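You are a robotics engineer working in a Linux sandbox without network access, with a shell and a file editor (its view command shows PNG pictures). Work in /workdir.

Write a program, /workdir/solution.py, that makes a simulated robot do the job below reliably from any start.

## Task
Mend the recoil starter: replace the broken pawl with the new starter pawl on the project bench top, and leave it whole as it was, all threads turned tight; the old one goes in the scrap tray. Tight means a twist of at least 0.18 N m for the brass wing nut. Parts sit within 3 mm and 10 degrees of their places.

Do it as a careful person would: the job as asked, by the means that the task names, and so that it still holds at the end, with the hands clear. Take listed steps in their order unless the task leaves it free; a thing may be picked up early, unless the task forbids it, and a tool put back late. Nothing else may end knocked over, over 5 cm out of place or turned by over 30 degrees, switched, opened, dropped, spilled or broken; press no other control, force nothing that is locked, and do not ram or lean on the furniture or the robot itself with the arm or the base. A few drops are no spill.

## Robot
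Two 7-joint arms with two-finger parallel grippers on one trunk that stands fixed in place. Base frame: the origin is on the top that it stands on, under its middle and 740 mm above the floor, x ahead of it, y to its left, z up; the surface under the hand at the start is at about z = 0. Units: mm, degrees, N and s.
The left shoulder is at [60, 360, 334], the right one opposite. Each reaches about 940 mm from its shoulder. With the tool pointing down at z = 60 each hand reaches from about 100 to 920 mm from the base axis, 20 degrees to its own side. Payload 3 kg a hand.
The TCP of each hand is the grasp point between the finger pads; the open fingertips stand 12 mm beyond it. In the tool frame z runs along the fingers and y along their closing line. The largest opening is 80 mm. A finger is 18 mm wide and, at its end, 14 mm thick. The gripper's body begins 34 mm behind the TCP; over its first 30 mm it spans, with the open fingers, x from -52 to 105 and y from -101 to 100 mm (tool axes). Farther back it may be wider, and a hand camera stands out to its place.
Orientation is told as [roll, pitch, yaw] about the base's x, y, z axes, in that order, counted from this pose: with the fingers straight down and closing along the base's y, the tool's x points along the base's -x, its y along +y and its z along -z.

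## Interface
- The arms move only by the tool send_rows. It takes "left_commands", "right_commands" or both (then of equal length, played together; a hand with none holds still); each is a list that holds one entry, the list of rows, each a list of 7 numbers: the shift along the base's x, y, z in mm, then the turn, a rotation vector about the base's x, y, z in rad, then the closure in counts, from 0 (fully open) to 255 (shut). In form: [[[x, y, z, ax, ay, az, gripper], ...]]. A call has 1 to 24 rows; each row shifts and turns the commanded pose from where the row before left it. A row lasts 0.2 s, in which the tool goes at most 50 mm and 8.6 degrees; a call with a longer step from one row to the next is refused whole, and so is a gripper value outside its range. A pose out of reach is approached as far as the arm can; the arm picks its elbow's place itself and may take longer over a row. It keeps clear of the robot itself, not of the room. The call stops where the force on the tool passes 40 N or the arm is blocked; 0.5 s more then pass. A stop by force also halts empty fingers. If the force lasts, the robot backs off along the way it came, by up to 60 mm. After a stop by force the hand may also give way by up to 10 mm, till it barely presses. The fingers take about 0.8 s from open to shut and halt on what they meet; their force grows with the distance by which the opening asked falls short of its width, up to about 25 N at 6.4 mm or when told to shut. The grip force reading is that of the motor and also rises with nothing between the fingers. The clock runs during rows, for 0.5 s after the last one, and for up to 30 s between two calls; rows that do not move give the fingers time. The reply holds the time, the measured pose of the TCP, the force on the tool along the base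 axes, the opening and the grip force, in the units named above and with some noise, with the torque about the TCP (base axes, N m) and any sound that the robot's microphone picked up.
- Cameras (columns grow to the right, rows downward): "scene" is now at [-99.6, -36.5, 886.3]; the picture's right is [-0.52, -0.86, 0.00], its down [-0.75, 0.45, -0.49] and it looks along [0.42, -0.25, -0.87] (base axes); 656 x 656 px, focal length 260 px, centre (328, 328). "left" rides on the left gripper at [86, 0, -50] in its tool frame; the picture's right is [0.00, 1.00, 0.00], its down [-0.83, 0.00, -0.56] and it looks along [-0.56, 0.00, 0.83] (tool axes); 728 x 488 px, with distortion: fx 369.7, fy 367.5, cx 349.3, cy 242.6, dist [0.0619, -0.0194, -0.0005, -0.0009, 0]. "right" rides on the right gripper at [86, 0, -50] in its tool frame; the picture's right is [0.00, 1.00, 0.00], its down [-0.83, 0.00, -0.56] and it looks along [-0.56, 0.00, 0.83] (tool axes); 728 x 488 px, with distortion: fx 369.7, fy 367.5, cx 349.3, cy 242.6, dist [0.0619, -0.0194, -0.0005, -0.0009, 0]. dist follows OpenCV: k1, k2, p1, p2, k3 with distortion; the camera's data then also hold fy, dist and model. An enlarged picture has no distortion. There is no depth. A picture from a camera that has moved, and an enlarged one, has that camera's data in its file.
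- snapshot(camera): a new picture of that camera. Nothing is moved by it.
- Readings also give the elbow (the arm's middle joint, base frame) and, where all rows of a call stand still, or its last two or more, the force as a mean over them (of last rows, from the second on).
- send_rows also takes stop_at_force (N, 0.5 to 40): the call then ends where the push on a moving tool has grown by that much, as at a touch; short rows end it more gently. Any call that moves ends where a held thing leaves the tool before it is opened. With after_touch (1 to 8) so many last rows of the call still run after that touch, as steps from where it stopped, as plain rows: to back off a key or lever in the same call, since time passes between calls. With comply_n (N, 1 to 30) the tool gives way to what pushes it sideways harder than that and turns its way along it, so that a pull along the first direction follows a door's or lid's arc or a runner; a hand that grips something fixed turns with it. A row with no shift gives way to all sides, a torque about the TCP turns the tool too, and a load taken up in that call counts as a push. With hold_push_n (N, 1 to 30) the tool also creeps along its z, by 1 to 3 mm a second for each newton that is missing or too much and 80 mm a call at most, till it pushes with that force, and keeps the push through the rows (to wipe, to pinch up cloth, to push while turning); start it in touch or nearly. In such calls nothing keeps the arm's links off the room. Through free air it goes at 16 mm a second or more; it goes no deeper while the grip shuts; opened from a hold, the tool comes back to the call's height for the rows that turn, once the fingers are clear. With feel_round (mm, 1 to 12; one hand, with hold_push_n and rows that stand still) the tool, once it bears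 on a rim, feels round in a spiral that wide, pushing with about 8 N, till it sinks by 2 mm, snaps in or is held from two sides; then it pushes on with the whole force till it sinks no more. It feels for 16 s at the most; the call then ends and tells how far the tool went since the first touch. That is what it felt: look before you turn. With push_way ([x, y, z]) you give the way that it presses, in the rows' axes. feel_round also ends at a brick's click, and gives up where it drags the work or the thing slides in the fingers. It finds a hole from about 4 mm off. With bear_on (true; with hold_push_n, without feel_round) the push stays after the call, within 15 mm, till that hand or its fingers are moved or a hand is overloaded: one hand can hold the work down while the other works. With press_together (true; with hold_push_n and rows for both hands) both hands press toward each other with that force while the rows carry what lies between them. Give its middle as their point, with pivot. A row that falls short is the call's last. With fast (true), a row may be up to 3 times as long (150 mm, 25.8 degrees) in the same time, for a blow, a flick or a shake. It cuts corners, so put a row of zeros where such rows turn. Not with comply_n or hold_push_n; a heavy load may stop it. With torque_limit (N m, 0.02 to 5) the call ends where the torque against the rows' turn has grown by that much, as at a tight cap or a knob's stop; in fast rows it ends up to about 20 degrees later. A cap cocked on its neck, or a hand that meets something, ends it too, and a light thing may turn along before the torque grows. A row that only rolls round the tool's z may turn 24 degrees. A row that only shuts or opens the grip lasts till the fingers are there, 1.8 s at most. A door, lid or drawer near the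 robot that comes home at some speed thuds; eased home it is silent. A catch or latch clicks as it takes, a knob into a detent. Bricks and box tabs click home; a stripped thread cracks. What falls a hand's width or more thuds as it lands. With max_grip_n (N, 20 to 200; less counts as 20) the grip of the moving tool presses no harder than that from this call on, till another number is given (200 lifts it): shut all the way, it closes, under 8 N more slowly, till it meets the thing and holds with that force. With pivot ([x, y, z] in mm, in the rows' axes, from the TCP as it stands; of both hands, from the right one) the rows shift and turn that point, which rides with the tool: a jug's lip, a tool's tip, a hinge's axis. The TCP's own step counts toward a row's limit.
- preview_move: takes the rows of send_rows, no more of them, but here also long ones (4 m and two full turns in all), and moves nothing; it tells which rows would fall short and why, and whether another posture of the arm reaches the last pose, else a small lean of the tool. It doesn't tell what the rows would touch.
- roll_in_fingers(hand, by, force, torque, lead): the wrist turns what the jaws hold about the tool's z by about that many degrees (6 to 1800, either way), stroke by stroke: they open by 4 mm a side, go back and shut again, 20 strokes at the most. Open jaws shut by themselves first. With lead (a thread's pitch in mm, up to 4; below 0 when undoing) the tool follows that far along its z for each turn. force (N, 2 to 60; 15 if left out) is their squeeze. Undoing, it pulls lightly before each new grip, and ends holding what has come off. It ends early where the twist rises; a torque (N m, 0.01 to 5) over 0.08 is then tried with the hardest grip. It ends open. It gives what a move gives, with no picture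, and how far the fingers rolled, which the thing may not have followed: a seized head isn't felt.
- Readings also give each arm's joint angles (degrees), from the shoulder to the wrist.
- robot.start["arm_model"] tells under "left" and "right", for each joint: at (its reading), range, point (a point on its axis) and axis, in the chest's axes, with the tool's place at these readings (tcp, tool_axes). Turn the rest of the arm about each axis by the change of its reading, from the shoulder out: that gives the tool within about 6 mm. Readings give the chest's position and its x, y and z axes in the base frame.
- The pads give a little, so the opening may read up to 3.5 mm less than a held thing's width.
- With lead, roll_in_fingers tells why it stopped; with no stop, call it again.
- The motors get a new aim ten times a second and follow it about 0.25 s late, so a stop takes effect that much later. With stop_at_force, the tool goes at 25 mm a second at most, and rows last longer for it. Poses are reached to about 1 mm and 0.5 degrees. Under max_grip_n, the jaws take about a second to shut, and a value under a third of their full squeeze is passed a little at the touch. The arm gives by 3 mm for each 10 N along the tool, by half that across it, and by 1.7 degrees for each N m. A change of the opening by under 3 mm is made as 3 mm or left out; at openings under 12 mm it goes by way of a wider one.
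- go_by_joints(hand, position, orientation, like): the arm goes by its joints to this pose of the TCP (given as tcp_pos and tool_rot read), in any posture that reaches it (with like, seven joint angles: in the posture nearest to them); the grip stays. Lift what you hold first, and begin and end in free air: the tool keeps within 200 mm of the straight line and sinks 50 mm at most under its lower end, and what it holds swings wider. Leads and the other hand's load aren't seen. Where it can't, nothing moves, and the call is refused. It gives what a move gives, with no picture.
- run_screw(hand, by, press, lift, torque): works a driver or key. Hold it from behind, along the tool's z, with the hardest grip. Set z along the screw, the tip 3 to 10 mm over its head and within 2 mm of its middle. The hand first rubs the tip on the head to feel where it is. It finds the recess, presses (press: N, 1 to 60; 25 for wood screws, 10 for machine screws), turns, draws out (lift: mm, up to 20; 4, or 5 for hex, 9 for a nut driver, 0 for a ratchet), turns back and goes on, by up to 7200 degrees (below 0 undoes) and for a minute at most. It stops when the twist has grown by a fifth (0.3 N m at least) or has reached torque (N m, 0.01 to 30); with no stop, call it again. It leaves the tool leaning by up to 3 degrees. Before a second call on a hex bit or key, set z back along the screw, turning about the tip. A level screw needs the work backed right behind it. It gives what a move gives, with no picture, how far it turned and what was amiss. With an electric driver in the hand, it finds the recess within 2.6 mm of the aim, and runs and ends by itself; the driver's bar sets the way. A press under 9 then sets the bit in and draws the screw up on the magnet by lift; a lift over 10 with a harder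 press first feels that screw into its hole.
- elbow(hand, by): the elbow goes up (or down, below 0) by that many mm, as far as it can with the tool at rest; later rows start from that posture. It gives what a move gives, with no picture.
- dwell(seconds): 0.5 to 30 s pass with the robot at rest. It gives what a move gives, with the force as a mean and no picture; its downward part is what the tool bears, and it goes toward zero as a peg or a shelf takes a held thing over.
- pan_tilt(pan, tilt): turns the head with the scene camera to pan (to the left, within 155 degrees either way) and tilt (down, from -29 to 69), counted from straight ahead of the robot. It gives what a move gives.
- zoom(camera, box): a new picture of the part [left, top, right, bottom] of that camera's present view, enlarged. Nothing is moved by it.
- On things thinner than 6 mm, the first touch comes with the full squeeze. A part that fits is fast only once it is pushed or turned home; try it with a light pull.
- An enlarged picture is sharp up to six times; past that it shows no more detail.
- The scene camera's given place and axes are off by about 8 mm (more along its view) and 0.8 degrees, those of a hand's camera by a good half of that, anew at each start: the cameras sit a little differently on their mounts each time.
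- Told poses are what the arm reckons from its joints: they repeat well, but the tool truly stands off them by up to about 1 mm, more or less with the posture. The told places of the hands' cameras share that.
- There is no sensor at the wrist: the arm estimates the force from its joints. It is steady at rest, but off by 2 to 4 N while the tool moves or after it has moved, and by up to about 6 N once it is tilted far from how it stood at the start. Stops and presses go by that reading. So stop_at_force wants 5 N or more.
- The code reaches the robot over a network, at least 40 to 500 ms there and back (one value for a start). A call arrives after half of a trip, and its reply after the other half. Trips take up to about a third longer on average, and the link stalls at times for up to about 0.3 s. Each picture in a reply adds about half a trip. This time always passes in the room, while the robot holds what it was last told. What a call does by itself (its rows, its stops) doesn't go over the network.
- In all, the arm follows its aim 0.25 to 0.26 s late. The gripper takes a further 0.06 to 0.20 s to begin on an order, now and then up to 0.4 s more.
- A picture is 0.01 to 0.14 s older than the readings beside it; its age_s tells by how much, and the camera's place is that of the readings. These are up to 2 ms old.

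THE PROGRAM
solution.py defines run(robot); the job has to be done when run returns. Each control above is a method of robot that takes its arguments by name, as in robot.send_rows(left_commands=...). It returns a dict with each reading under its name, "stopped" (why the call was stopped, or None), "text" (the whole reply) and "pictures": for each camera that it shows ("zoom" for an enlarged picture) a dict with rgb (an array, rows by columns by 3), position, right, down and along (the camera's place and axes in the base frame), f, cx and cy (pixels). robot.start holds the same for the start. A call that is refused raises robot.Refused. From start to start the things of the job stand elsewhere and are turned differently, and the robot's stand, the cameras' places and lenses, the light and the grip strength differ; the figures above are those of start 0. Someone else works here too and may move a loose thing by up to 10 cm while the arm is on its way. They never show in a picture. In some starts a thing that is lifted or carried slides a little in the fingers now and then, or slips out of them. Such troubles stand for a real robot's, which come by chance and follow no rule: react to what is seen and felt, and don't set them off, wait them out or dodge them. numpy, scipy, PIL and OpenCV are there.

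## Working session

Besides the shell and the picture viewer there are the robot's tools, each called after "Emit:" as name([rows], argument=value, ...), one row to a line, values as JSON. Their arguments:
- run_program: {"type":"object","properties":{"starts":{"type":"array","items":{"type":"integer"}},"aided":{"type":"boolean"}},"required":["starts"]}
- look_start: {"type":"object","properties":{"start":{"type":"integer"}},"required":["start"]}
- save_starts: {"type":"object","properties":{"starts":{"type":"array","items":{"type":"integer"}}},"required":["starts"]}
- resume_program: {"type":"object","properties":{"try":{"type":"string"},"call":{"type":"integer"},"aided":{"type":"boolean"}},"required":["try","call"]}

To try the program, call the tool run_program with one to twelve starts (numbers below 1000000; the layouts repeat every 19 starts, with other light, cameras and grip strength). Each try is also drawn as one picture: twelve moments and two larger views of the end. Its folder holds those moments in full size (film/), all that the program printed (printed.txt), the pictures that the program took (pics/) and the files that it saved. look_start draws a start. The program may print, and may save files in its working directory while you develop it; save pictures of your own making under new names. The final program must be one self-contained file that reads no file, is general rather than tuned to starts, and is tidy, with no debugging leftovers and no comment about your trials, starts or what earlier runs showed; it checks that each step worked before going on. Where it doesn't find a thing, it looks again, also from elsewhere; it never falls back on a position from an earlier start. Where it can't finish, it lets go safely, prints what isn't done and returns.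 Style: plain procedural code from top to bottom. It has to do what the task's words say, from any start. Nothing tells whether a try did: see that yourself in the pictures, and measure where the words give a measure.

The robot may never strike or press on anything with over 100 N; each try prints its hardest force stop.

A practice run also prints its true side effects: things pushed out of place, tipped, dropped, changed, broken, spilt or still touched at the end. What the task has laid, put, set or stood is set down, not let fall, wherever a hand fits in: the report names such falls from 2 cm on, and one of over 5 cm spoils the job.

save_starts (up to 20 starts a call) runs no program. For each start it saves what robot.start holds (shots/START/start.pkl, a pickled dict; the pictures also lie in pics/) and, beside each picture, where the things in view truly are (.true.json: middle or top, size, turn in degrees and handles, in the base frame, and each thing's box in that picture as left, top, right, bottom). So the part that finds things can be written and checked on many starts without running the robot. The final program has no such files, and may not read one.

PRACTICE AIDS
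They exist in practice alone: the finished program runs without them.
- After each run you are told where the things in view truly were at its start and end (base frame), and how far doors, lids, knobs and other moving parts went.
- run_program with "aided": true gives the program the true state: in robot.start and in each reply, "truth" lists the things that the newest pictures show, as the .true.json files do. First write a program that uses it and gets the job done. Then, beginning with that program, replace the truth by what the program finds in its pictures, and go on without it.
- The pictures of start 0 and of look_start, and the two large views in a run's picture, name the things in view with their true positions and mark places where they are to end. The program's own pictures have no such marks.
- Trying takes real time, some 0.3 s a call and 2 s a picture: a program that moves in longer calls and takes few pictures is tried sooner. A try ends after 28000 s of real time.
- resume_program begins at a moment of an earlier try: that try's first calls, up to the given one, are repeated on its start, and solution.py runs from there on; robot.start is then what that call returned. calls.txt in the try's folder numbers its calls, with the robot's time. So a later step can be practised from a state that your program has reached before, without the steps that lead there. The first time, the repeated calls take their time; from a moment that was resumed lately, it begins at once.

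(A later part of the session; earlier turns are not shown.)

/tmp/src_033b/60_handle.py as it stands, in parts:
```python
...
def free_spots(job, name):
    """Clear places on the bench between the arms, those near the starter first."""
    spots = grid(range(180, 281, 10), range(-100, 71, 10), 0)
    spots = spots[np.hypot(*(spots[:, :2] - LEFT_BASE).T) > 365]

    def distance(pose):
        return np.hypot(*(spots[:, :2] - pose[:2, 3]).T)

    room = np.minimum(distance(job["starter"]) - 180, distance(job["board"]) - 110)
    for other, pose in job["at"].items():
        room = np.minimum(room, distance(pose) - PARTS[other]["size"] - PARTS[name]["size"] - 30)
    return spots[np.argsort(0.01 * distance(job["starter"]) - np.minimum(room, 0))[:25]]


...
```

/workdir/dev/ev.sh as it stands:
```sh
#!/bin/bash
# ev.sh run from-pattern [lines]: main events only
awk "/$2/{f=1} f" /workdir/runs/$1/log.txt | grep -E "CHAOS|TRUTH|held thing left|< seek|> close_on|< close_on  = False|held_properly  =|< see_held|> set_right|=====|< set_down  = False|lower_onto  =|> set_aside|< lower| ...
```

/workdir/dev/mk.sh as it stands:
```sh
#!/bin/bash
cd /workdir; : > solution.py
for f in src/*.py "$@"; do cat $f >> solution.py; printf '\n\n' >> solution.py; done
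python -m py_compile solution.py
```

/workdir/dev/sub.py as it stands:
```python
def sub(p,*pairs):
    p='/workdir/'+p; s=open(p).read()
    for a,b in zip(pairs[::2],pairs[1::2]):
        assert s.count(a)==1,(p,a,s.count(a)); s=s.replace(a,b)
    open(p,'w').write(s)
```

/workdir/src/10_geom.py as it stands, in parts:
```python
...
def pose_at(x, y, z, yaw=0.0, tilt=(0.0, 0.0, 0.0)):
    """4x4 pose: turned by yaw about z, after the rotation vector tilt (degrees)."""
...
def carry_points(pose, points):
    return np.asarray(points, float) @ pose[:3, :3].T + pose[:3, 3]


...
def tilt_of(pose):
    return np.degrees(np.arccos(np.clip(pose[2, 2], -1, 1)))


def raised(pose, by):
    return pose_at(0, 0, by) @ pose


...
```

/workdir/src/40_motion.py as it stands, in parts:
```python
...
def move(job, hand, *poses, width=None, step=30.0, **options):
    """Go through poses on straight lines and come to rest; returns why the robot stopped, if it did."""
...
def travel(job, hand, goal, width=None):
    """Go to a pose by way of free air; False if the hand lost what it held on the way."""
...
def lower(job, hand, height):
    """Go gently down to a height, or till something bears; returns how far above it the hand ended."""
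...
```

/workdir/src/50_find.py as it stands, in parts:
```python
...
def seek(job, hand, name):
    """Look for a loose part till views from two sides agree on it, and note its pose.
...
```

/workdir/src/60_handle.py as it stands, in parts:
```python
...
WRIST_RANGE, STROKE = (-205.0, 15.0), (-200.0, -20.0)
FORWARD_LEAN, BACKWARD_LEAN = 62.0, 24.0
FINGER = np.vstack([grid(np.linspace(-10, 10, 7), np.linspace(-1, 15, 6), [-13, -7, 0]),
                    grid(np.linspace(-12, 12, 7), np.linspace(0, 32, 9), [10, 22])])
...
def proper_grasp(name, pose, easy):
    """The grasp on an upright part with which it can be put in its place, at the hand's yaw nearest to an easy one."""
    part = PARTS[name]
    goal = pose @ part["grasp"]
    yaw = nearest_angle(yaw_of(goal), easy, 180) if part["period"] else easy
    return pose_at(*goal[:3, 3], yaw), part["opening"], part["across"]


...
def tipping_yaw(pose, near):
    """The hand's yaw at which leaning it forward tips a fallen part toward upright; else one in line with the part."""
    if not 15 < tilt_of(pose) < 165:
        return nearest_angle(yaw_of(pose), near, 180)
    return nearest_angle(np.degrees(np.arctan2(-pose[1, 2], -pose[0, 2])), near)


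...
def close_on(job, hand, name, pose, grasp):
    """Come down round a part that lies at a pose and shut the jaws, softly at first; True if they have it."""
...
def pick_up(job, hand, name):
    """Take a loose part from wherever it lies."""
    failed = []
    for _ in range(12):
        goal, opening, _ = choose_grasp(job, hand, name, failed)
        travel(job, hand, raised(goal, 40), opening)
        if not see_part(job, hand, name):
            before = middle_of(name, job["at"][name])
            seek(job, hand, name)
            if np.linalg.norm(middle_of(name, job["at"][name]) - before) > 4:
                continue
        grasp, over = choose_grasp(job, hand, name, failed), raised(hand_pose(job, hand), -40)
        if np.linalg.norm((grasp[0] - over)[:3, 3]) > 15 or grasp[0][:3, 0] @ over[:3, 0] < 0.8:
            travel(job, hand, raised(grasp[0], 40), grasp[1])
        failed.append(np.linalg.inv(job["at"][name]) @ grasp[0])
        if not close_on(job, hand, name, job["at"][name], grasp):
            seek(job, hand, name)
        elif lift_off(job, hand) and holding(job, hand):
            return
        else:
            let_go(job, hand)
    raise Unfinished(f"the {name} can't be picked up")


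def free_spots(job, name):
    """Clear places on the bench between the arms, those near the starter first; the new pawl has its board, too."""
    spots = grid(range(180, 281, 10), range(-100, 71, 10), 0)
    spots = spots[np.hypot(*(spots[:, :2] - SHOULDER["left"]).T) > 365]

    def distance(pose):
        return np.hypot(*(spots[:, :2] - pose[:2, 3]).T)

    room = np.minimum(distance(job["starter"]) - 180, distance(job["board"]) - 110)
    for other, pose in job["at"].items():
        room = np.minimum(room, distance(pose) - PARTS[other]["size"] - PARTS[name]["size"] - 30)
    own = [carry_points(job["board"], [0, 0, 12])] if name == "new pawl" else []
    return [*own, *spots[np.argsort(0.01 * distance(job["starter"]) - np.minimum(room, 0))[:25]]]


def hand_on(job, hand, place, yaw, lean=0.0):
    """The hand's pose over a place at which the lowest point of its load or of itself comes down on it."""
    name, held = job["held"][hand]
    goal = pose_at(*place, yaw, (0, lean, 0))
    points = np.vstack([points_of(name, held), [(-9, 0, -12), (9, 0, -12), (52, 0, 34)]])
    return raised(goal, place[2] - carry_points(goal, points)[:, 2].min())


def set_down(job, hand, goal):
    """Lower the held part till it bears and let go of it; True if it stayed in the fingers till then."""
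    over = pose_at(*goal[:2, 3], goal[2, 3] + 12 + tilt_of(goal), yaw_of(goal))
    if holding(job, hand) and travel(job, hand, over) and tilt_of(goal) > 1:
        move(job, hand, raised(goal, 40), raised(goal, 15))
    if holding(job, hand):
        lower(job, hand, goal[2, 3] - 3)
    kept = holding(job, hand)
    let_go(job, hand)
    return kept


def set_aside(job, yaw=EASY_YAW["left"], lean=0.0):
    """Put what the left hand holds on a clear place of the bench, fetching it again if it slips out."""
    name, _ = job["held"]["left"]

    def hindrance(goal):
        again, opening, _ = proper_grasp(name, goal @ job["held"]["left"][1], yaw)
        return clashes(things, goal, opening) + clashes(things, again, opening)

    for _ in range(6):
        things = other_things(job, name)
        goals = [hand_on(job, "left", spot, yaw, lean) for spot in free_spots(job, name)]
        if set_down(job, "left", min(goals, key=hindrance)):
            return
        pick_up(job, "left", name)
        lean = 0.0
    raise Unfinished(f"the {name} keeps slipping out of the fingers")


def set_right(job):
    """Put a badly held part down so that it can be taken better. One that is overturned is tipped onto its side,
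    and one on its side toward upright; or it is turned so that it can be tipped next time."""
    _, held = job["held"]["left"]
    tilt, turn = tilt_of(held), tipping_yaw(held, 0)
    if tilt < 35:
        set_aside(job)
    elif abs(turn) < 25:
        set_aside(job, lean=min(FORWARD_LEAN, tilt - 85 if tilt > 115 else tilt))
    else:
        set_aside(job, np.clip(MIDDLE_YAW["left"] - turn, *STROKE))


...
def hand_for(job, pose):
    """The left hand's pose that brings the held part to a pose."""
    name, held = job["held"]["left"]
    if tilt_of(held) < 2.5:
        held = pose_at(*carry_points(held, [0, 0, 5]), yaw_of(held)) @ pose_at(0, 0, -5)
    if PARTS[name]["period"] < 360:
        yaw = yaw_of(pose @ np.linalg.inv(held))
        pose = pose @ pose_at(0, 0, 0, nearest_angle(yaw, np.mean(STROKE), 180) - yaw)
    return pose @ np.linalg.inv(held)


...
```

```bash
cd /workdir && grep -nE "see_part = True|broken pawl|choose_grasp|in_reach" runs/038_start8/log.txt | sed -E 's/^([0-9]+): +/\1 /' | cut -c1-200 | sed -n 1,70p; cat dev/vlib.py dev/mkres.sh
```

```text
11 TRUTH broken pawl [389.0, -223.0, 55.0] -28.0 0
61 < in_reach left (221.5 -81.9 190.0|-65.0 t0.0) = True 
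66 < in_reach left (249.9 -101.7 190.0|175.0 t0.0) = True 
367 < in_reach left (317.9 -81.5 190.0|-65.0 t0.0) = True 
372 < in_reach left (346.3 -101.4 190.0|175.0 t0.0) = True 
386 < in_reach left (330.2 -114.3 46.9|-69.1 t0.0) = True 
387 < choose_grasp left guide plate [] = [(330.2 -114.3 46.9|-69.1 t0.0) 68.59 57.59] 
393 < in_reach left (330.2 -114.8 46.0|-72.2 t0.0) = True 
394 < choose_grasp left guide plate [] = [(330.2 -114.8 46.0|-72.2 t0.0) 68.59 57.59] 
419 < in_reach left (272.1 44.6 190.0|-65.0 t0.0) = True 
424 < in_reach left (280.0 24.7 190.0|175.0 t0.0) = True 
445:> take_off broken pawl
454 > close_on left broken pawl (390.8 -219.0 48.9|-27.8 t0.0) [(389.0 -222.5 67.2|-27.8 t0.0) 36 22.20]
463 TRUTH broken pawl [388.0, -222.0, 68.0] -28.0 1
467 CHAOS ('broken pawl', False, False) r 45
469 TRUTH broken pawl [366.0, -167.0, 55.0] -172.0 0
474 > seek left broken pawl
475 < in_reach left (329.2 -137.4 190.0|-65.0 t0.0) = True 
479 < match_part v44 broken pawl (364.9 -168.6 53.1|-172.1 t1.0) = [0.90 (366.7 -170.9 49.1|-172.7 t0.0)]
480 < in_reach left (357.6 -157.3 190.0|175.0 t0.0) = True 
489 < match_part v46 broken pawl (366.7 -170.9 49.1|-172.7 t0.0) = [0.87 (365.9 -171.1 49.0|-172.2 t0.0)]
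490 < match_both ['v44', 'v46'] broken pawl = [0.85 (366.3 -170.6 49.9|-172.6 t1.0)]
493 > pick_up left broken pawl
494 < in_reach left (365.2 -161.6 63.6|-82.6 t0.0) = True 
495 < choose_grasp left broken pawl [] = [(365.2 -161.6 63.6|-82.6 t0.0) 22.16 11.16] 
497 > see_part left broken pawl
501 < in_reach left (365.1 -161.2 63.5|-81.7 t0.0) = True 
502 < choose_grasp left broken pawl [] = [(365.1 -161.2 63.5|-81.7 t0.0) 22.16 11.16] 
503 > close_on left broken pawl (366.3 -170.1 49.8|-171.7 t1.0) [(365.1 -161.2 63.5|-81.7 t0.0) 22.16 11.16]
512 TRUTH broken pawl [366.0, -167.0, 68.0] -172.0 0
516 TRUTH broken pawl [210.0, -15.0, 17.0] -176.0 0
518 TRUTH broken pawl [210.0, -14.0, 6.0] -176.0 0
525 > see_part left broken pawl 0.62
532 < in_reach left (173.0 -111.5 27.0|-24.0 t0.0) = True 
533 < choose_grasp left new pawl [] = [(173.0 -111.5 27.0|-24.0 t0.0) 44 30.80] 
539 < in_reach left (172.7 -111.6 27.0|-23.1 t0.0) = True 
540 < choose_grasp left new pawl [] = [(172.7 -111.6 27.0|-23.1 t0.0) 44 30.80] 
571 < in_reach left (238.5 -130.0 190.0|-65.0 t0.0) = True 
576 < in_reach left (266.9 -149.9 190.0|175.0 t0.0) = True 
586 < in_reach left (240.7 -149.0 13.1|-18.2 t0.0) = True 
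587 < choose_grasp left new pawl [] = [(240.7 -149.0 13.1|-18.2 t0.0) 24.88 13.88] 
593 < in_reach left (241.0 -148.7 13.3|-18.2 t0.0) = True 
594 < choose_grasp left new pawl [] = [(241.0 -148.7 13.3|-18.2 t0.0) 24.88 13.88] 
611 < in_reach left (237.2 -136.8 190.0|-65.0 t0.0) = True 
618 < in_reach left (265.5 -156.6 190.0|175.0 t0.0) = True 
630 < in_reach left (245.6 -150.5 14.0|-26.9 t0.0) = True 
631 < choose_grasp left new pawl [(-8.4 5.3 5.5|-89.5 t90.0)] = [(245.6 -150.5 14.0|-26.9 t0.0) 25.11 14.11] 
637 < in_reach left (240.6 -148.9 14.2|-17.5 t0.0) = True 
638 < choose_grasp left new pawl [(-8.4 5.3 5.5|-89.5 t90.0)] = [(240.6 -148.9 14.2|-17.5 t0.0) 22.28 11.28] 
674 < in_reach left (174.9 21.1 190.0|-65.0 t0.0) = True 
679 < in_reach left (203.3 1.3 190.0|175.0 t0.0) = True 
695 < in_reach left (185.5 7.6 13.4|-20.0 t0.0) = True 
696 < choose_grasp left new pawl [] = [(185.5 7.6 13.4|-20.0 t0.0) 22.07 11.07] 
703 < in_reach left (174.5 20.8 190.0|-65.0 t0.0) = True 
708 < in_reach left (202.9 1.0 190.0|175.0 t0.0) = True 
717 < in_reach left (185.3 7.4 13.2|-20.2 t0.0) = True 
718 < choose_grasp left new pawl [] = [(185.3 7.4 13.2|-20.2 t0.0) 22.72 11.72] 
720 TRUTH broken pawl [235.0, 4.0, 6.0] -171.0 0
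753 < in_reach left (168.7 22.8 190.0|-65.0 t0.0) = True 
758 < in_reach left (197.1 2.9 190.0|175.0 t0.0) = True 
774 < in_reach left (158.4 11.5 190.0|-20.0 t0.0) = True 
790 < in_reach left (178.4 10.3 14.4|160.0 t0.0) = True 
791 < choose_grasp left new pawl [] = [(178.4 10.3 14.4|160.0 t0.0) 22.03 11.03] 
802 < in_reach left (180.1 9.0 14.2|-19.5 t0.0) = True 
803 < choose_grasp left new pawl [] = [(180.1 9.0 14.2|-19.5 t0.0) 22.03 11.03] 
840 < in_reach left (167.8 23.7 190.0|-65.0 t0.0) = True 
850 < in_reach left (196.2 3.9 190.0|175.0 t0.0) = True 
870 < in_reach left (181.0 9.9 19.6|170.0 t0.0) = True 
871 < choose_grasp left new pawl [] = [(181.0 9.9 19.6|170.0 t0.0) 22.40 11.40] 
877 < in_reach left (184.9 9.7 19.6|-10.0 t0.0) = True 
import glob, pickle, os
src=''.join(open(f).read()+'\n\n' for f in sorted(glob.glob('/workdir/src/*.py')))
exec(compile(src,'solution','exec'))
np.set_printoptions(precision=2,suppress=True,linewidth=200)
def load(f): return pickle.load(open(f if f.endswith('.pkl') else f+'.pkl','rb'))
def told(pic):
    F=np.eye(4); F[:3,:3]=np.stack([pic['right'],pic['down'],pic['along']],1); F[:3,3]=pic['position']; return F
def draw(view, shape, pose, im=None, col=(0,255,0), k=1):
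    im = view['rgb'].copy() if im is None else im
    _,px,_,_=outline_in(view,shape,np.linalg.inv(view['frame'])@pose)
    for u,v in px: cv2.circle(im,(int(round(u*16)),int(round(v*16))),12,col,-1,cv2.LINE_AA,4)
    return im
def save(name, ims, cols=2, w=None):
    ims=list(ims)
    if w: ims=[cv2.resize(i,(w,int(i.shape[0]*w/i.shape[1])),interpolation=cv2.INTER_AREA) for i in ims]
    H=max(i.shape[0] for i in ims); W=max(i.shape[1] for i in ims)
    ims=[np.pad(i,((0,H-i.shape[0]),(0,W-i.shape[1]),(0,0))) for i in ims]
    while len(ims)%cols: ims.append(ims[0]*0)
    cv2.imwrite(name,np.vstack([np.hstack(ims[i:i+cols]) for i in range(0,len(ims),cols)])[:,:,::-1])
def view_of(run, n, mount=None, screens=True):
    d = load(f'runs/{run}/v{n:03d}')
    rgb = cv2.imread(f'runs/{run}/v{n:03d}.png')[:, :, ::-1].copy()
    m = d['mount'] if mount is None else mount
    fx, fy, cx, cy = d['lens']
    v = make_view(dict(rgb=rgb, f=fx, fy=fy, cx=cx, cy=cy, dist=d['dist']), d['hand'] @ m, placed(fingers_at(d['width']), np.linalg.inv(m)) if screens else [])
    v.update(hand=d['hand'], truth=d['truth'], width=d['width'], n=n, mount=m)
    return v
def pp(p):
    return '(%.2f %.2f %.2f | %.1f tilt %.1f)' % (*p[:3, 3], yaw_of(p), np.degrees(np.arccos(np.clip(p[2, 2], -1, 1))))
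def fit_ring(V, P, R, z, scr=(), reach=(1.0,.6,.4,.3), xy=False):
    sh=[ring(R,0,max(.4,R/25))]
    def terms(y):
        o=[]
        for v,p in zip(V,P):
            C=np.linalg.inv(v['frame'])@p
            o.append((dict(v,screens=v['screens']+placed(scr,C)),sh,C@pose_at(y[2],y[3],y[1])@np.diag([y[0]/R,y[0]/R,1,1])))
        return o
    return fit_edges(terms,[R,z,0,0],[1,1]+[1 if xy else 1e-3]*2,reach)
def tri(obs):
    A=np.zeros((3,3)); b=np.zeros(3); rays=[]
    for v,P,(u,w) in obs:
        F=np.linalg.inv(P)@v['frame']; fx,fy,cx,cy=v['lens']
        d=F[:3,:3]@[(u-cx)/fx,(w-cy)/fy,1]; d/=np.linalg.norm(d); M=np.eye(3)-np.outer(d,d); A+=M; b+=M@F[:3,3]; rays.append((M,F[:3,3]))
    x=np.linalg.solve(A,b); return x,max(np.linalg.norm(M@(x-o)) for M,o in rays)
def onz(v,P,u,w,z):
    F=np.linalg.inv(P)@v['frame']; fx,fy,cx,cy=v['lens']
    d=F[:3,:3]@[(u-cx)/fx,(w-cy)/fy,1]; return F[:3,3]+d*(z-F[2,3])/d[2]
def fit_box(V, P, b, scr=(), reach=(3,2,1.5,1,.6), spread=3, top_only=False):
    b=np.array(b,float); sh=[box(*b,2)]
    if top_only: sh=[line([(b[0],b[2],b[5]),(b[1],b[2],b[5]),(b[1],b[3],b[5]),(b[0],b[3],b[5])],2,True)]
    def A(y):
        M=np.eye(4)
        for i in range(3):
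            s=(y[2*i+1]-y[2*i])/(b[2*i+1]-b[2*i]); M[i,i]=s; M[i,3]=y[2*i]-s*b[2*i]
        return M
    def terms(y):
        o=[]
        for v,p in zip(V,P):
            C=np.linalg.inv(v['frame'])@p
            o.append((dict(v,screens=v['screens']+placed(scr,C)),sh,C@A(y)))
        return o
    return fit_edges(terms,b,[spread]*6,reach)
def old_view(run,name,mount):
    p=load(f'runs/{run}/{name}'); H=pose_at(*p['tcp']); H[:3,:3]=Rotation.from_euler('xyz',p['rot'],degrees=True).as_matrix()
    v=make_view(p,H@mount,placed(fingers_at(p['width']),np.linalg.inv(mount))); v.update(hand=H,truth=p['truth'],width=p['width']); return v
#!/bin/bash
# mkres.sh RUN STEP [extra files]: build that goes on from a step of an earlier try
cd /workdir
python - "$1" "$2" <<'P'
import sys,base64
run,step=sys.argv[1:3]
b=base64.b64encode(open(f'runs/{run}/state_{step}.pkl','rb').read()).decode()
open('dev/_res.py','w').write(f'''
import base64
def run(robot):
    robot = Counting(robot)
    job = pickle.loads(base64.b64decode("{b}"))
    job.update(robot=robot, now=robot.dwell(seconds=0.5), lens={{h: make_view(robot.snapshot(camera=h)["pictures"][h], MOUNT) for h in ("left", "right")}})
    steps = [find_the_things, open_the_starter, swap_the_pawl, close_the_starter, scrap_the_broken_pawl]
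    try:
        if 'TEST' in globals(): return TEST(job)
        for step in steps[[s.__name__ for s in steps].index("{step}"):]: step(job)
    except Unfinished as e: print('Stopped', e)
''')
P
grep "===== $2" runs/$1/log.txt
dev/mk.sh dev/dbg.py "${@:3}" dev/_res.py
```

```bash
cd /workdir && for f in runs/0[23]*_start*/log.txt; do python - $f <<'P'
import sys,re
L=open(sys.argv[1]).read().split('\n')
for i,l in enumerate(L):
    if '> set_right' in l:
        d=len(l)-len(l.lstrip())
        j=i+1
        while j<len(L) and len(L[j])-len(L[j].lstrip())>d: j+=1
        seg=L[i:j]
        lean=[s for s in seg if '> set_down' in s]
        m=re.search(r'\((\S+) (\S+) (\S+)\|(\S+) t(\S+)\)',lean[0]) if lean else None
        if m and float(m.group(5))>5:
            nm=[s for s in seg if '> seek' in s or '> see_part' in s]
            tr=[s.split('TRUTH')[1].strip() for s in seg if 'TRUTH' in s and ' 55.0]' not in s]
            res=[s.strip() for s in seg if '< seek' in s]
            pre=[s.strip() for s in L[max(0,i-8):i] if '< see_held' in s]
            print(sys.argv[1][5:-8], nm[0].strip()[7:] if nm else '', m.group(0), pre[-1][12:] if pre else '', '=>', res[0][14:] if res else '')
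P
done
```

```text
026_start13 art left new pawl (180.0 0.0 24.1|-85.0 t56.0) = False => 
026_start13 art left new pawl (180.0 0.0 24.1|-85.0 t56.0) = True (6.1 -0.2 -8.9|161.4 t87.3) => 
026_start18 art left wing nut (280.0 -100.0 24.1|-85.0 t56.0) = True (8.2 -0.1 -5.4|-91.7 t91.8) => 
027_start13 left guide plate (280.0 0.0 32.1|-85.0 t56.0) = True (0.5 0.1 -2.6|-0.1 t179.4) =>  (279.2 17.8 11.2|-85.5 t179.7)
027_start13 left guide plate (280.0 0.0 32.5|-85.0 t56.0) = True (-0.1 0.1 -4.3|0.2 t179.9) =>  (275.6 17.3 10.8|-85.0 t179.7)
027_start13 left guide plate (280.0 0.0 31.8|-85.0 t56.0) = True (-0.2 0.1 -3.3|-0.2 t179.4) =>  (267.1 32.9 11.6|-84.5 t179.8)
027_start13 left guide plate (280.0 0.0 32.1|-85.0 t56.0) = True (0.3 0.1 -3.0|-0.3 t179.7) =>  (273.5 18.0 11.2|-85.1 t179.8)
027_start13 left guide plate (280.0 0.0 32.3|-85.0 t56.0) = True (0.6 0.1 -2.9|-0.2 t179.7) =>  (265.3 26.3 11.4|-84.8 t179.7)
027_start13 left guide plate (280.0 0.0 32.6|-85.0 t56.0) = True (0.4 0.0 -3.8|-0.0 t179.7) =>  (274.9 19.4 11.0|-84.6 t179.8)
027_start13 left guide plate (280.0 0.0 32.5|-85.0 t56.0) = True (0.4 0.0 -3.5|-0.1 t179.8) =>  (280.8 10.1 10.9|-84.8 t179.7)
027_start13 left guide plate (280.0 0.0 31.8|-85.0 t56.0) = True (0.1 0.1 -2.8|0.0 t179.8) =>  (273.8 16.9 11.8|-84.9 t179.3)
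027_start13 left guide plate (280.0 0.0 33.1|-85.0 t56.0) = True (0.1 0.1 -5.2|-0.1 t179.4) =>  (264.6 30.0 11.4|-84.5 t179.7)
027_start13 left guide plate (280.0 0.0 32.3|-85.0 t56.0) = True (0.3 0.1 -3.3|0.2 t179.6) =>  (257.8 35.5 11.4|-84.0 t179.8)
027_start13 left guide plate (280.0 0.0 37.1|-85.0 t56.0) = True (6.3 0.1 -3.2|0.2 t179.5) =>  (277.4 19.3 11.1|-84.2 t179.8)
027_start13 left guide plate (280.0 0.0 32.2|-85.0 t56.0) = True (0.4 0.1 -3.2|-0.1 t179.4) =>  (274.4 23.8 11.0|-84.6 t179.9)
027_start13 left guide plate (280.0 0.0 32.6|-85.0 t56.0) = True (0.5 0.0 -3.6|0.3 t179.7) =>  (272.3 20.3 11.7|-84.7 t178.6)
027_start13 left guide plate (280.0 0.0 31.3|-85.0 t56.0) = True (-0.5 0.1 -2.7|0.4 t179.6) =>  (282.8 7.9 11.4|-84.4 t179.7)
028_start13 left guide plate (270.0 0.0 32.6|-85.0 t62.0) = True (0.9 -0.0 -4.9|0.0 t155.8) =>  (273.8 2.6 29.4|-175.6 t90.1)
028_start13 left guide plate (270.0 0.0 30.0|-85.0 t62.0) = True (5.1 0.1 -4.5|-89.9 t90.2) =>  (270.6 -4.1 -0.3|-175.0 t0.0)
029_start5 left new pawl (250.0 10.0 30.0|-85.0 t62.0) = True (7.4 -0.4 -3.3|-2.5 t179.0) =>  (253.6 -12.0 0.1|104.7 t0.0)
029_start7 left wing nut (280.0 -10.0 30.0|-85.0 t62.0) = True (7.9 -0.3 -3.9|-90.8 t92.3) =>  (278.4 -16.8 0.1|-173.8 t0.0)
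029_start9 left guide plate (180.0 0.0 32.3|-85.0 t62.0) = True (2.2 -0.1 -1.7|-149.1 t156.2) =>  (178.4 -2.9 28.8|-175.7 t90.3)
029_start9 left guide plate (180.0 10.0 30.0|-85.0 t62.0) = True (5.2 0.1 -5.7|-89.4 t89.7) =>  (178.0 13.4 -0.3|-174.8 t0.0)
033_start1  (280.0 30.0 33.0|-85.0 t62.0) = True (1.1 0.4 -5.6|-0.5 t155.2) => 
033_start12 left guide plate (200.0 20.0 32.2|-85.0 t62.0) = False =>  (238.1 -60.3 11.1|131.7 t179.8)
033_start12 left guide plate (200.0 20.0 33.2|-85.0 t62.0) = True (1.2 0.2 -5.6|179.9 t155.5) =>  (199.4 22.6 28.9|-175.2 t90.0)
033_start12 left guide plate (200.0 20.0 30.0|-85.0 t62.0) = True (5.7 0.2 -4.6|-90.0 t90.5) =>  (198.9 23.1 -0.6|-175.1 t0.3)
033_start16 left guide plate (280.0 30.0 33.8|-85.0 t62.0) = True (2.0 0.4 -5.5|-0.0 t156.0) =>  (272.0 30.4 28.2|-175.0 t90.2)
033_start16 left guide plate (280.0 40.0 30.0|-85.0 t62.0) = True (4.5 0.2 -6.4|-89.9 t90.2) =>  (279.5 42.2 0.8|-174.2 t1.7)
033_start16 art left guide plate 0.62 (280.0 40.0 24.4|-85.0 t56.3) = True (4.5 0.1 -10.0|-90.3 t56.3) =>  (279.9 45.2 0.6|129.5 t0.8)
034_start0 left new pawl (270.0 60.0 30.0|-85.0 t62.0) = True (7.5 0.0 -8.1|55.1 t91.2) =>  (249.5 43.9 5.2|-88.5 t90.2)
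034_start0 left new pawl (270.0 60.0 30.0|-85.0 t62.0) = True (5.0 2.6 -12.7|74.6 t86.8) =>  (322.4 15.5 -1.3|-144.1 t1.8)
034_start0 left wing nut (280.0 -70.0 30.0|-85.0 t62.0) = True (13.6 -0.1 -8.8|45.6 t73.0) =>  (279.3 -67.6 0.9|-67.4 t0.6)
034_start1 left wing nut (280.0 30.0 30.0|-85.0 t62.0) = True (8.0 0.0 -4.2|-90.1 t92.4) =>  (268.5 39.6 0.6|175.4 t1.1)
034_start16 left guide plate (280.0 0.0 32.9|-85.0 t62.0) = True (1.0 -0.1 -5.3|61.4 t155.9) =>  (278.7 2.7 28.8|-175.1 t90.3)
034_start16 left guide plate (280.0 0.0 30.0|-85.0 t62.0) = True (4.7 -0.0 -6.8|-90.0 t90.0) =>  (273.5 5.8 -0.1|-175.3 t0.2)
034_start16 art left guide plate 0.62 (280.0 0.0 24.7|-85.0 t56.7) = True (4.1 -0.2 -10.4|-118.9 t56.7) =>  (279.1 5.9 -0.2|139.4 t0.3)
035_start39 left wing nut (280.0 30.0 30.0|-85.0 t62.0) = True (13.9 0.1 -3.7|91.1 t92.0) =>  (239.5 76.0 1.3|69.9 t2.3)
037_start10 left guide plate (280.0 20.0 35.3|-85.0 t62.0) = True (4.9 0.2 -5.8|-90.6 t141.3) =>  (265.4 70.6 11.7|-173.9 t178.0)
037_start10 left guide plate (280.0 30.0 32.9|-85.0 t62.0) = True (1.1 -0.0 -5.1|-21.6 t156.0) =>  (274.8 31.3 29.6|-175.2 t90.4)
037_start10 left guide plate (280.0 30.0 30.0|-85.0 t62.0) = True (5.5 0.2 -5.7|-90.0 t90.3) =>  (279.7 31.9 -0.1|-174.6 t0.3)
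037_start10 left wing nut (280.0 -60.0 30.0|-85.0 t62.0) = True (14.0 -0.1 -7.8|-175.0 t73.4) =>  (279.9 -60.1 0.4|90.8 t1.1)
037_start15 left new pawl (280.0 20.0 30.0|-85.0 t62.0) = True (-0.1 2.5 -12.7|98.3 t91.2) =>  (285.6 26.0 1.2|29.0 t1.9)
037_start2 left guide plate (280.0 30.0 31.6|-85.0 t62.0) = True (0.3 0.3 -4.1|-127.4 t155.5) =>  (277.2 31.3 28.4|94.0 t90.1)
037_start2 left guide plate (280.0 30.0 30.0|-85.0 t62.0) = True (5.0 0.4 -3.9|28.1 t89.8) =>  (283.9 27.9 -0.4|-84.1 t1.5)
037_start5 left wing nut (210.0 20.0 30.0|-85.0 t62.0) = True (8.4 -0.1 -5.4|-89.9 t92.1) =>  (210.9 16.1 1.8|159.3 t2.3)
037_start7 left guide plate (280.0 40.0 33.4|-85.0 t62.0) = True (1.7 -0.1 -5.1|127.6 t155.7) =>  (278.4 41.8 29.1|-174.8 t90.2)
037_start7 left guide plate (280.0 40.0 30.0|-85.0 t62.0) = True (4.8 -0.0 -4.8|-89.7 t90.4) =>  (280.6 38.4 0.2|139.8 t0.1)
037_start9 left wing nut (200.0 20.0 30.0|-85.0 t62.0) = True (5.8 -0.4 0.8|-92.0 t133.4) =>  (199.1 31.4 14.3|-175.2 t134.5)
037_start9 left wing nut (200.0 20.0 30.0|-85.0 t62.0) = True (6.2 -0.3 -1.1|-91.5 t133.2) =>  (199.5 30.8 14.4|-174.7 t132.7)
037_start9 left wing nut (200.0 20.0 30.0|-85.0 t62.0) = True (6.8 -0.1 -0.2|-91.4 t133.1) =>  (199.4 30.8 14.3|-174.4 t132.4)
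037_start9 left wing nut (200.0 20.0 30.0|-85.0 t62.0) = True (7.0 -0.1 0.3|-91.1 t133.7) =>  (199.9 29.8 13.9|2.8 t131.1)
037_start9 left wing nut (200.0 20.0 30.0|-85.0 t62.0) = True (7.1 -0.1 0.2|89.7 t133.1) =>  (200.4 29.7 14.3|-176.2 t134.3)
037_start9 left wing nut (200.0 20.0 30.0|-85.0 t62.0) = True (6.5 -0.3 -0.1|-91.5 t133.0) =>  (200.6 30.9 14.0|4.6 t132.7)
037_start9 left wing nut (200.0 20.0 30.0|-85.0 t62.0) = True (7.0 -0.1 -0.3|89.4 t133.1) =>  (200.7 33.0 14.3|-177.8 t132.3)
037_start9 left wing nut (200.0 20.0 30.0|-85.0 t62.0) = True (6.9 -0.3 0.0|-91.3 t133.1) =>  (199.8 31.4 14.2|-177.0 t133.4)
037_start9 left wing nut (200.0 20.0 30.0|-85.0 t62.0) = True (6.1 -0.3 0.8|-93.5 t132.8) =>  (198.4 30.7 13.8|4.6 t132.1)
037_start9 left wing nut (200.0 20.0 30.0|-85.0 t62.0) = True (6.9 -0.3 0.2|88.4 t133.3) =>  (200.8 32.1 14.4|-174.2 t132.0)
037_start9 left wing nut (200.0 20.0 30.0|-85.0 t62.0) = True (6.7 -0.2 -0.3|-90.7 t132.8) =>  (199.2 31.3 14.3|-176.0 t132.8)
037_start9 left wing nut (200.0 20.0 30.0|-85.0 t62.0) = True (6.2 0.0 -1.0|-90.3 t133.4) =>  (199.9 32.8 13.9|3.4 t135.1)
037_start9 left wing nut (200.0 20.0 30.0|-85.0 t62.0) = True (6.2 -0.3 0.7|88.7 t132.8) =>  (200.1 29.8 13.9|-175.0 t131.8)
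037_start9 left wing nut (200.0 20.0 30.0|-85.0 t62.0) = True (6.2 -0.1 0.3|-90.7 t133.5) =>  (200.4 32.5 13.9|-176.4 t134.2)
038_start11 left guide plate (250.0 20.0 32.9|-85.0 t62.0) = True (1.5 0.1 -4.4|-32.3 t155.8) =>  (253.0 20.2 29.2|-175.0 t90.3)
038_start11 left guide plate (280.0 30.0 30.0|-85.0 t62.0) = True (5.3 0.1 -5.0|-89.4 t90.4) =>  (283.7 35.2 0.1|144.2 t1.8)
038_start12 left new pawl (137.4 -124.9 42.0|-85.0 t62.0) = True (9.7 4.9 -10.6|138.2 t93.1) =>  (145.6 -135.3 17.8|172.2 t90.1)
038_start15 left wing nut (200.0 20.0 30.0|-85.0 t62.0) = True (7.9 0.3 -6.1|-89.3 t92.0) =>  (199.6 6.7 0.6|-150.9 t1.7)
038_start18 left new pawl (141.9 -122.0 42.0|-85.0 t62.0) = True (13.1 -0.2 -8.1|65.2 t90.8) =>  (231.9 9.3 5.8|128.0 t89.7)
038_start18 left new pawl (141.9 -122.0 42.0|-85.0 t62.0) = True (1.5 -0.3 -10.5|11.9 t91.0) =>  (143.5 -131.0 23.7|47.5 t178.5)
038_start18 left new pawl (141.9 -122.0 42.0|-85.0 t62.0) = True (0.2 0.7 -1.9|177.0 t173.4) =>  (50.6 -106.7 5.7|-177.3 t89.5)
038_start18 left new pawl (141.9 -122.0 42.0|-85.0 t62.0) = True (12.8 -0.1 -10.2|54.6 t91.0) =>  (159.0 -37.9 6.2|-12.9 t89.9)
038_start18 left new pawl (141.9 -122.0 42.0|-85.0 t62.0) = True (0.2 -0.5 -8.2|10.0 t91.4) =>  (138.3 -119.1 17.4|-29.5 t90.4)
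038_start18 left new pawl (141.9 -122.0 42.0|-85.0 t62.0) = True (13.1 -0.1 -8.4|70.6 t90.8) =>  (140.8 -131.9 16.9|-29.6 t90.4)
038_start18 left new pawl (141.9 -122.0 42.0|-85.0 t62.0) = True (12.8 -0.1 -8.6|60.8 t91.0) =>  (142.8 -131.7 17.1|-33.7 t90.4)
038_start18 left new pawl (141.9 -122.0 42.0|-85.0 t62.0) = True (12.5 -0.1 -10.5|63.0 t90.9) =>  (143.5 -131.2 17.6|-37.4 t90.3)
038_start18 left new pawl (141.9 -122.0 42.0|-85.0 t62.0) = True (12.8 0.0 -8.7|70.2 t90.8) =>  (140.7 -132.3 17.2|-41.3 t90.4)
038_start18 left new pawl (141.9 -122.0 42.0|-85.0 t62.0) = True (13.0 -0.1 -9.0|54.4 t91.0) =>  (142.5 -132.1 17.4|-7.4 t90.2)
038_start18 left new pawl (141.9 -122.0 42.0|-85.0 t62.0) = True (12.4 -0.0 -8.5|52.9 t91.3) =>  (143.6 -133.5 16.8|-20.2 t90.4)
038_start3 left new pawl (270.0 60.0 30.0|-85.0 t62.0) = True (0.6 -0.1 -10.1|45.0 t91.0) =>  (267.5 58.4 0.2|125.2 t1.0)
038_start3 left wing nut (280.0 -100.0 16.1|-85.0 t48.2) = True (5.8 0.1 -0.5|-90.8 t133.2) =>  (280.6 -103.9 9.4|-174.3 t90.0)
038_start3 left wing nut (280.0 -70.0 30.0|-85.0 t62.0) = True (7.9 0.1 -5.0|-89.6 t91.8) =>  (279.0 -77.5 1.0|-170.1 t1.9)
038_start6 left new pawl (180.0 10.0 30.0|-85.0 t62.0) = True (0.7 0.7 -2.7|179.2 t179.5) =>  (178.2 -8.9 -0.2|-89.3 t1.8)
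038_start6 left guide plate (280.0 20.0 32.7|-85.0 t62.0) = True (1.0 0.1 -5.0|-158.2 t155.6) =>  (267.5 82.8 11.2|142.5 t179.6)
038_start6 left guide plate (280.0 20.0 33.1|-85.0 t62.0) = True (1.2 0.4 -5.6|-22.2 t155.2) =>  (284.6 22.9 29.2|-175.1 t90.1)
038_start6 left guide plate (280.0 20.0 30.0|-85.0 t62.0) = True (5.5 0.2 -4.8|-89.9 t90.0) =>  (281.1 20.0 0.1|-134.1 t0.6)
038_start8 left new pawl (230.0 30.0 30.0|-85.0 t62.0) = True (13.3 -0.0 -8.3|55.1 t91.0) =>  (229.6 25.9 5.8|-83.5 t94.0)
038_start9 left new pawl (280.0 60.0 30.0|-85.0 t62.0) = True (0.0 0.4 -3.8|178.1 t179.1) =>  (284.0 48.3 0.2|-62.0 t6.5)
```

```bash
cd /workdir && cat > dev/t_lean.py <<'E'
def TEST(job):
    for lean in (45, 55, 62, 70, -15, -24, -32):
        goal = pose_at(260, 20, 45, -85, (0, lean, 0))
        travel(job, "left", pose_at(260, 20, 110, -85), 31)
        move(job, "left", raised(goal, 30), goal)
        gap = lower(job, "left", 5)
        print('lean', lean, 'z', round(5 + gap, 1), job['now']['left_tcp_pos'], job['now']['left_tool_rot'], job['now']['left_contact_force'], job['now']['left_torque'], job['now']['left_elbow'], job['now']['left_joint angles'])
        move(job, "left", raised(goal, 30), pose_at(260, 20, 110, -85))
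E
dev/mkres.sh 038_start8 open_the_starter dev/t_lean.py; ls runs | tail -3
```

```text
===== open_the_starter after call 35
038_start6
038_start8
038_start9
```

Emit:
resume_program(try="038_start8", call=35)

```text
start 8: the program ran to its end; ended at 199 s after 46 calls; force stops 0; side effects: none; picture: runs/039_start8/film.png
truly, at the start (base frame, mm): recoil starter middle [383.0, -215.0, 44.0], turned -28.0 degrees; starter pawl middle [336.0, -190.0, 55.0], turned 152.0 degrees; guide plate middle [363.0, -205.0, 68.0], turned -28.0 degrees; starter pawl middle [174.0, -113.0, 18.0], turned -36.0 degrees; brass wing nut middle [363.0, -205.0, 83.0], turned -28.0 degrees; broken pawl middle [389.0, -223.0, 55.0], turned -28.0 degrees; scrap tray inside top [492.0, -447.0, 4.0], turned -35.0 degrees; scrap tray middle [492.0, -447.0, 15.0], turned -35.0 degrees; leaflet middle [636.0, -121.0, 133.0], turned -42.0 degrees; parts board middle [171.0, -118.0, 6.0], turned -36.0 degrees
truly, at the end (base frame, mm): recoil starter middle [383.0, -215.0, 44.0], turned -28.0 degrees; starter pawl middle [336.0, -190.0, 55.0], turned 152.0 degrees; guide plate middle [363.0, -205.0, 68.0], turned -28.0 degrees; starter pawl middle [174.0, -113.0, 18.0], turned -36.0 degrees; scrap tray inside top [492.0, -447.0, 4.0], turned -35.0 degrees; parts board middle [171.0, -118.0, 6.0], turned -36.0 degrees; leaflet middle [636.0, -121.0, 133.0], turned -42.0 degrees; blue painting t-shirt middle [-181.0, 71.0, 44.0], its own corners (two of the hem, then the upper outer ends) [[-253.0, 132.0, 3.0], [-160.0, 77.0, 2.0], [-329.0, 37.0, 12.0], [-187.0, 162.0, 1.0]], the middle of its top edge [-125.0, -29.0, 4.0], 12% lying open
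lean 45 z 15.3 [260.9, 19.4, 15.3] [-0.3, 45.4, -85.2] [1.8, -2.0, 0.1] [0.13, 0.26, 0.09] [186.0, 145.0, 544.9] [57.0, 35.2, 8.0, 122.5, -19.7, 68.1, -4.6]
lean 55 z 16.9 [259.0, 19.5, 16.9] [0.2, 55.0, -84.6] [1.8, -2.1, 0.4] [0.12, 0.13, 0.09] [191.9, 126.9, 520.9] [57.8, 40.7, 8.9, 114.9, -20.2, 80.1, -3.3]
lean 62 z 24.7 [259.8, 19.6, 24.7] [0.3, 61.8, -84.6] [1.2, -1.8, 0.3] [0.14, 0.13, 0.07] [195.1, 116.0, 504.1] [58.2, 44.1, 9.4, 109.7, -20.6, 88.9, -3.1]
lean 70 z 33.5 [260.3, 18.6, 33.5] [0.4, 69.9, -84.4] [2.1, -2.0, 0.9] [0.11, 0.2, 0.23] [197.9, 103.9, 482.0] [59.0, 48.5, 9.7, 103.2, -20.9, 99.2, -3.0]
lean -15 z 14.4 [260.4, 20.5, 14.4] [0.1, -14.9, -84.9] [0.2, -0.9, 1.1] [0.15, -0.01, 0.08] [228.9, 220.9, 577.1] [28.1, 29.0, 31.7, 158.1, 24.7, -18.1, -54.5]
lean -24 z 15.0 [259.9, 19.9, 15.0] [0.2, -23.9, -85.1] [1.2, -0.6, 0.6] [0.11, 0.11, -0.03] [302.1, 265.9, 532.8] [7.6, 41.8, 47.5, 159.6, 25.6, -32.4, -67.5]
lean -32 z 15.3 [259.6, 19.7, 15.3] [-0.1, -32.1, -85.1] [0.2, 0.8, 1.5] [0.07, -0.12, 0.19] [73.8, 154.0, 586.8] [99.2, 26.3, -34.3, 149.6, 136.9, 32.3, -148.5]
```

```bash
cd /workdir && grep -n -B16 -A6 "force on the tool\|stopped" runs/038_start11/log.txt | grep -v "refine\|look v\|locate" | tail -32 | sed -E 's/^([0-9]+)[-:] +/\1 /' | cut -c1-330
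```

```text
1020 send#396 l 14 t 868.8 [279.9, -50.6, 30.4] [0.2, -0.1, -84.6] F [-0.9, -0.1, -0.2] Tz 0.25 w 36.4 q3 -8.9 el [130.7, 168.1, 587.8] 
1021 TRUTH brass wing nut [281.0, -57.0, 21.0] -174.0 0
1022 send#397 l 12 t 871.6 [279.8, -51.0, 18.8] [0.2, 0.0, -85.1] F [-1.8, -1.0, 1.7] Tz 0.21 w 36.4 q3 -7.7 el [136.1, 160.1, 581.0] !! stopped in row 11 (left hand): the force on the tool changed by as much as was asked; the commanded pose now lies on the row's line, as far along as the tool got
1023 TRUTH brass wing nut [281.0, -58.0, 9.0] -175.0 0
1024 send#398 l 3 t 872.9 [279.9, -50.9, 18.8] [0.2, 0.0, -85.1] F [-1.3, -0.8, 1.8] Tz 0.17 w 36.4 q3 -7.7 el [136.1, 160.1, 581.0] !! stopped in row 3 (left hand): the force on the tool changed by as much as was asked; the commanded pose now lies on the row's line, as far along as the tool got
1025 send#399 l 3 t 874.0 [279.9, -50.9, 18.8] [0.2, 0.0, -85.1] F [-0.3, -0.4, 2.3] Tz 0.12 w 36.4 q3 -7.7 el [136.1, 160.1, 581.0] !! stopped in row 3 (left hand): the force on the tool changed by as much as was asked; the commanded pose now lies on the row's line, as far along as the tool got
1026 < lower left 15.22 = 3.58 
1027 > let_go left
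1028 send#400 l 1 t 875.1 [279.9, -51.0, 18.8] [0.2, 0.0, -85.1] F [-0.3, -0.8, 1.7] Tz 0.1 w 48.2 q3 -7.7 el [136.1, 160.1, 581.0] 
1029 send#401 l 3 t 876.3 [280.3, -50.5, 53.7] [-0.1, 0.0, -85.0] F [-0.4, -0.3, -0.9] Tz 0.03 w 48.2 q3 -10.0 el [126.0, 184.9, 601.9] 
1030 > see_part left wing nut 0.62
--
1594 send#611 r 15 t 1293.3 [254.4, -56.0, 26.7] [-0.1, -0.1, -19.8] F [0.3, -0.1, -0.6] Tz -0.06 w 24.1 q3 6.9 el [178.1, -234.0, 611.2] 
1595 TRUTH broken pawl [255.0, -57.0, 19.0] -135.0 90
1596 < lift_off  = True 
1597-> hover_over_tray 
1598 send#613 r 25 t 1299.5 [492.0, -454.4, 84.5] [0.1, 0.3, -0.2] F [-0.3, 1.5, -1.3] Tz -0.03 w 24.1 q3 -3.5 el [205.1, -387.2, 625.1] 
1599 TRUTH broken pawl [491.0, -456.0, 77.0] -96.0 90
1602-< hover_over_tray  = True 
1603-> set_down right (507.0 -454.0 18.1|0.0 t0.0)
1604 send#615 r 5 t 1301.5 [506.5, -454.5, 29.7] [-0.2, -0.2, 0.3] F [-0.4, 0.0, -0.2] Tz -0.04 w 24.1 q3 -2.1 el [258.0, -395.0, 592.0] 
1605 TRUTH broken pawl [505.0, -456.0, 22.0] -116.0 90
1606 send#616 r 12 t 1304.5 [507.3, -454.6, 17.0] [-0.1, -0.2, 0.3] F [-1.6, 0.6, 3.4] Tz -0.04 w 24.1 q3 -1.7 el [267.8, -397.0, 583.1] 
1607 TRUTH broken pawl [506.0, -456.0, 9.0] -115.0 90
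1608 < lower right 15.08 = 1.92 
1609 > let_go right
1610 send#617 r 1 t 1305.5 [507.3, -454.6, 17.0] [-0.1, -0.1, 0.3] F [0.0, 0.6, 0.3] Tz -0.07 w 31.1 q3 -1.8 el [267.8, -397.0, 583.1] !! stopped in row 1 (right hand): the force on the tool passed its limit at 40 N (the readings are from after the stop); the commanded pose is now the measured one
1611 TRUTH broken pawl [506.0, -456.0, 9.0] -112.0 90
1612 send#618 r 3 t 1306.7 [507.6, -454.3, 52.0] [-0.1, -0.1, 0.3] F [0.1, 0.2, -1.1] Tz -0.1 w 36.1 q3 -2.6 el [240.0, -391.9, 604.9] 
1613 > seek right broken pawl
1614 < in_reach right (486.6 -470.7 190.0|45.0 t0.0) = True 
1615 send#620 r 10 t 1309.5 [486.2, -470.2, 189.5] [0.0, -0.1, 45.0] F [0.4, -0.3, -0.2] Tz -0.09 w 80.1 q3 -2.2 el [115.0, -374.9, 656.0] 
```

```bash
cd /workdir && cp -r src /tmp/src_038 && cat dev/sub.py && python - <<'E'
exec(open('dev/sub.py').read())
sub('src/60_handle.py',
'''FORWARD_LEAN, BACKWARD_LEAN = 62.0, 24.0
''','''FORWARD_LEAN, BACKWARD_LEAN = {"guide plate": 62.0, "wing nut": 62.0, "new pawl": 56.0, "sound pawl": 56.0}, 24.0
''',
'''        if not close_on(job, hand, name, job["at"][name], grasp):
            seek(job, hand, name)
''','''        if not close_on(job, hand, name, job["at"][name], grasp):
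            for loose in job["at"] if len(failed) == 2 else [name]:
                seek(job, hand, loose)
''',
'''    """Take a loose part from wherever it lies."""
''','''    """Take a loose part from wherever it lies. If that fails twice, another one may have been moved into the way."""
''',
'''those near the starter first; the new pawl has its board, too."""''','''those near the starter first."""''',
'''    own = [carry_points(job["board"], [0, 0, 12])] if name == "new pawl" else []
    return [*own, *spots[np.argsort(0.01 * distance(job["starter"]) - np.minimum(room, 0))[:25]]]
''','''    return list(spots[np.argsort(0.01 * distance(job["starter"]) - np.minimum(room, 0))[:25]])
''',
'(52, 0, 34)]','(52, 0, 44)]',
'''        move(job, hand, raised(goal, 40), raised(goal, 15))
    if holding''','''        if move(job, hand, raised(goal, 40), raised(goal, 15)):
            travel(job, hand, over)
    if holding''',
'''    """Put what the left hand holds on a clear place of the bench, fetching it again if it slips out."""
    name, _ = job["held"]["left"]

    def hindrance(goal):
        again, opening, _ = proper_grasp(name, goal @ job["held"]["left"][1], yaw)
        return''','''    """Put what the left hand holds where there is room to take it again, fetching it if it slips out.
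    The new pawl can go back on its board, unless the hand has to lean: the other arm's foot is too near for that."""
    name, _ = job["held"]["left"]

    def hindrance(goal):
        pose = goal @ job["held"]["left"][1]
        again, opening, _ = proper_grasp(name, pose, yaw)
        if tilt_of(pose) > 45:
            again = pose_at(*goal[:3, 3], tipping_yaw(pose, 0))
        return''',
'''        goals = [hand_on(job, "left", spot, yaw, lean) for spot in free_spots(job, name)]
''','''        own = [carry_points(job["board"], [0, 0, 12])] if name == "new pawl" and not lean else []
        goals = [hand_on(job, "left", spot, yaw, lean) for spot in own + free_spots(job, name)]
''',
'''    _, held = job["held"]["left"]
    tilt, turn''','''    name, held = job["held"]["left"]
    tilt, turn''',
'min(FORWARD_LEAN, tilt','min(FORWARD_LEAN[name], tilt')
E
awk 'length>120' src/*.py; dev/ev.sh 038_start18 "> put_on new pawl" 70 | cut -c1-150
```

```text
def sub(p,*pairs):
    p='/workdir/'+p; s=open(p).read()
    for a,b in zip(pairs[::2],pairs[1::2]):
        assert s.count(a)==1,(p,a,s.count(a)); s=s.replace(a,b)
    open(p,'w').write(s)
< see_part = True (146.3 -118.6 12.6|-52.4 t0.6)
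> close_on new pawl (146.3 -118.6 12.6|-52.4 t0.6) [(145.2 -117 27.6|-40.7 t0) 44 30.80]
< lower 27.63 = -0.43 
TRUTH starter pawl [146 -119 30] -53 0
< see_held = True (2.5 -0.2 -15.9|-12.2 t1.2)
< held_properly = True 
CHAOS ('new pawl' True False) r 10
TRUTH starter pawl [279 -281 54] -130 90
TRUTH starter pawl [254 -295 55] 148 0
< lower_onto = False 
< match_both ['v66' 'v68'] new pawl = [0.84 (275.4 -277.3 54.5|-131.3 t90)]
< seek = None (275.4 -277.3 54.5|-131.3 t90)
< see_part = True (275.5 -277.2 54.6|-131.2 t90)
> close_on new pawl (275.5 -277.2 54.6|-131.2 t90) [(283.1 -276.7 62.9|-130 t0) 22.00 11.00]
< lower 62.92 = -0.42 
TRUTH starter pawl [279 -281 69] -132 90
< see_held = False 
< held_properly = False 
> set_right 
> set_aside -20.00
TRUTH starter pawl [236 29 17] -16 90
TRUTH starter pawl [254 -295 55] 148 0
TRUTH starter pawl [236 29 6] -16 90
< lower 10.40 = 3.00 
TRUTH starter pawl [236 29 5] -20 90
TRUTH starter pawl [254 -295 55] 148 0
< match_both ['v72' 'v74'] new pawl = [0.71 (234.6 23.5 6|-41.5 t91.4)]
< seek = None (234.6 23.5 6|-41.5 t91.4)
< see_part = True (234.6 23.8 5.8|-40.3 t91.4)
> close_on new pawl (234.6 23.8 5.8|-40.3 t91.4) [(238.1 35.2 13.5|-108 t0) 42.27 31.27]
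< lower 13.48 = -0.88 
TRUTH starter pawl [236 29 5] -15 90
TRUTH starter pawl [235 29 19] -16 90
< see_held = True (13.1 -0.2 -8.1|65.2 t90.8)
< held_properly = False 
> set_right 
> set_aside 
send#290 l 10 [221.1 7.2 54.9] [-0.2 -0.1 -103.8] row 3 (left hand): the held thing the tool
TRUTH starter pawl [226 8 5] 106 90
TRUTH starter pawl [254 -295 55] 148 0
< match_both ['v78' 'v80'] new pawl = [0.85 (231.9 9.3 5.8|128 t89.7)]
< seek = None (231.9 9.3 5.8|128 t89.7)
< set_down = False 
< see_part = True (232 9.7 5.9|128 t89.7)
> close_on new pawl (232 9.7 5.9|128 t89.7) [(226.6 8.9 14.3|-73.7 t0) 22.05 11.05]
< lower 14.25 = 0.15 
TRUTH starter pawl [226 8 5] 103 90
TRUTH starter pawl [226 8 18] 103 90
TRUTH starter pawl [230 29 17] 113 90
TRUTH starter pawl [230 28 5] 112 90
< lower 10.98 = 3.52 
TRUTH starter pawl [230 28 5] 95 90
TRUTH starter pawl [254 -295 55] 148 0
< match_both ['v83' 'v85'] new pawl = [0.91 (236.1 28.5 6.2|-158.8 t89.8)]
< seek = None (236.1 28.5 6.2|-158.8 t89.8)
< see_part = True (235.7 28.1 6.1|-160.8 t89.8)
> close_on new pawl (235.7 28.1 6.1|-160.8 t89.8) [(235.8 28.2 14.4|3.2 t0) 41.99 30.99]
< lower 14.38 = 1.12 
TRUTH starter pawl [230 28 5] 98 90
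TRUTH starter pawl [230 29 18] 98 90
< see_held = True (1.5 -0.3 -10.5|11.9 t91)
< held_properly = False 
> set_right 
> set_aside 
TRUTH starter pawl [141 -118 107] 9 90
TRUTH starter pawl [140 -116 107] 0 90
TRUTH starter pawl [141 -115 103] -3 90
send#344 l 57 [141.6 -120 64.3] [0.8 -0.4 -85.5] row 14 (left hand): the held thing the tool
TRUTH starter pawl [143 -131 18] 48 179
< lower 38.95 = 25.35 
```

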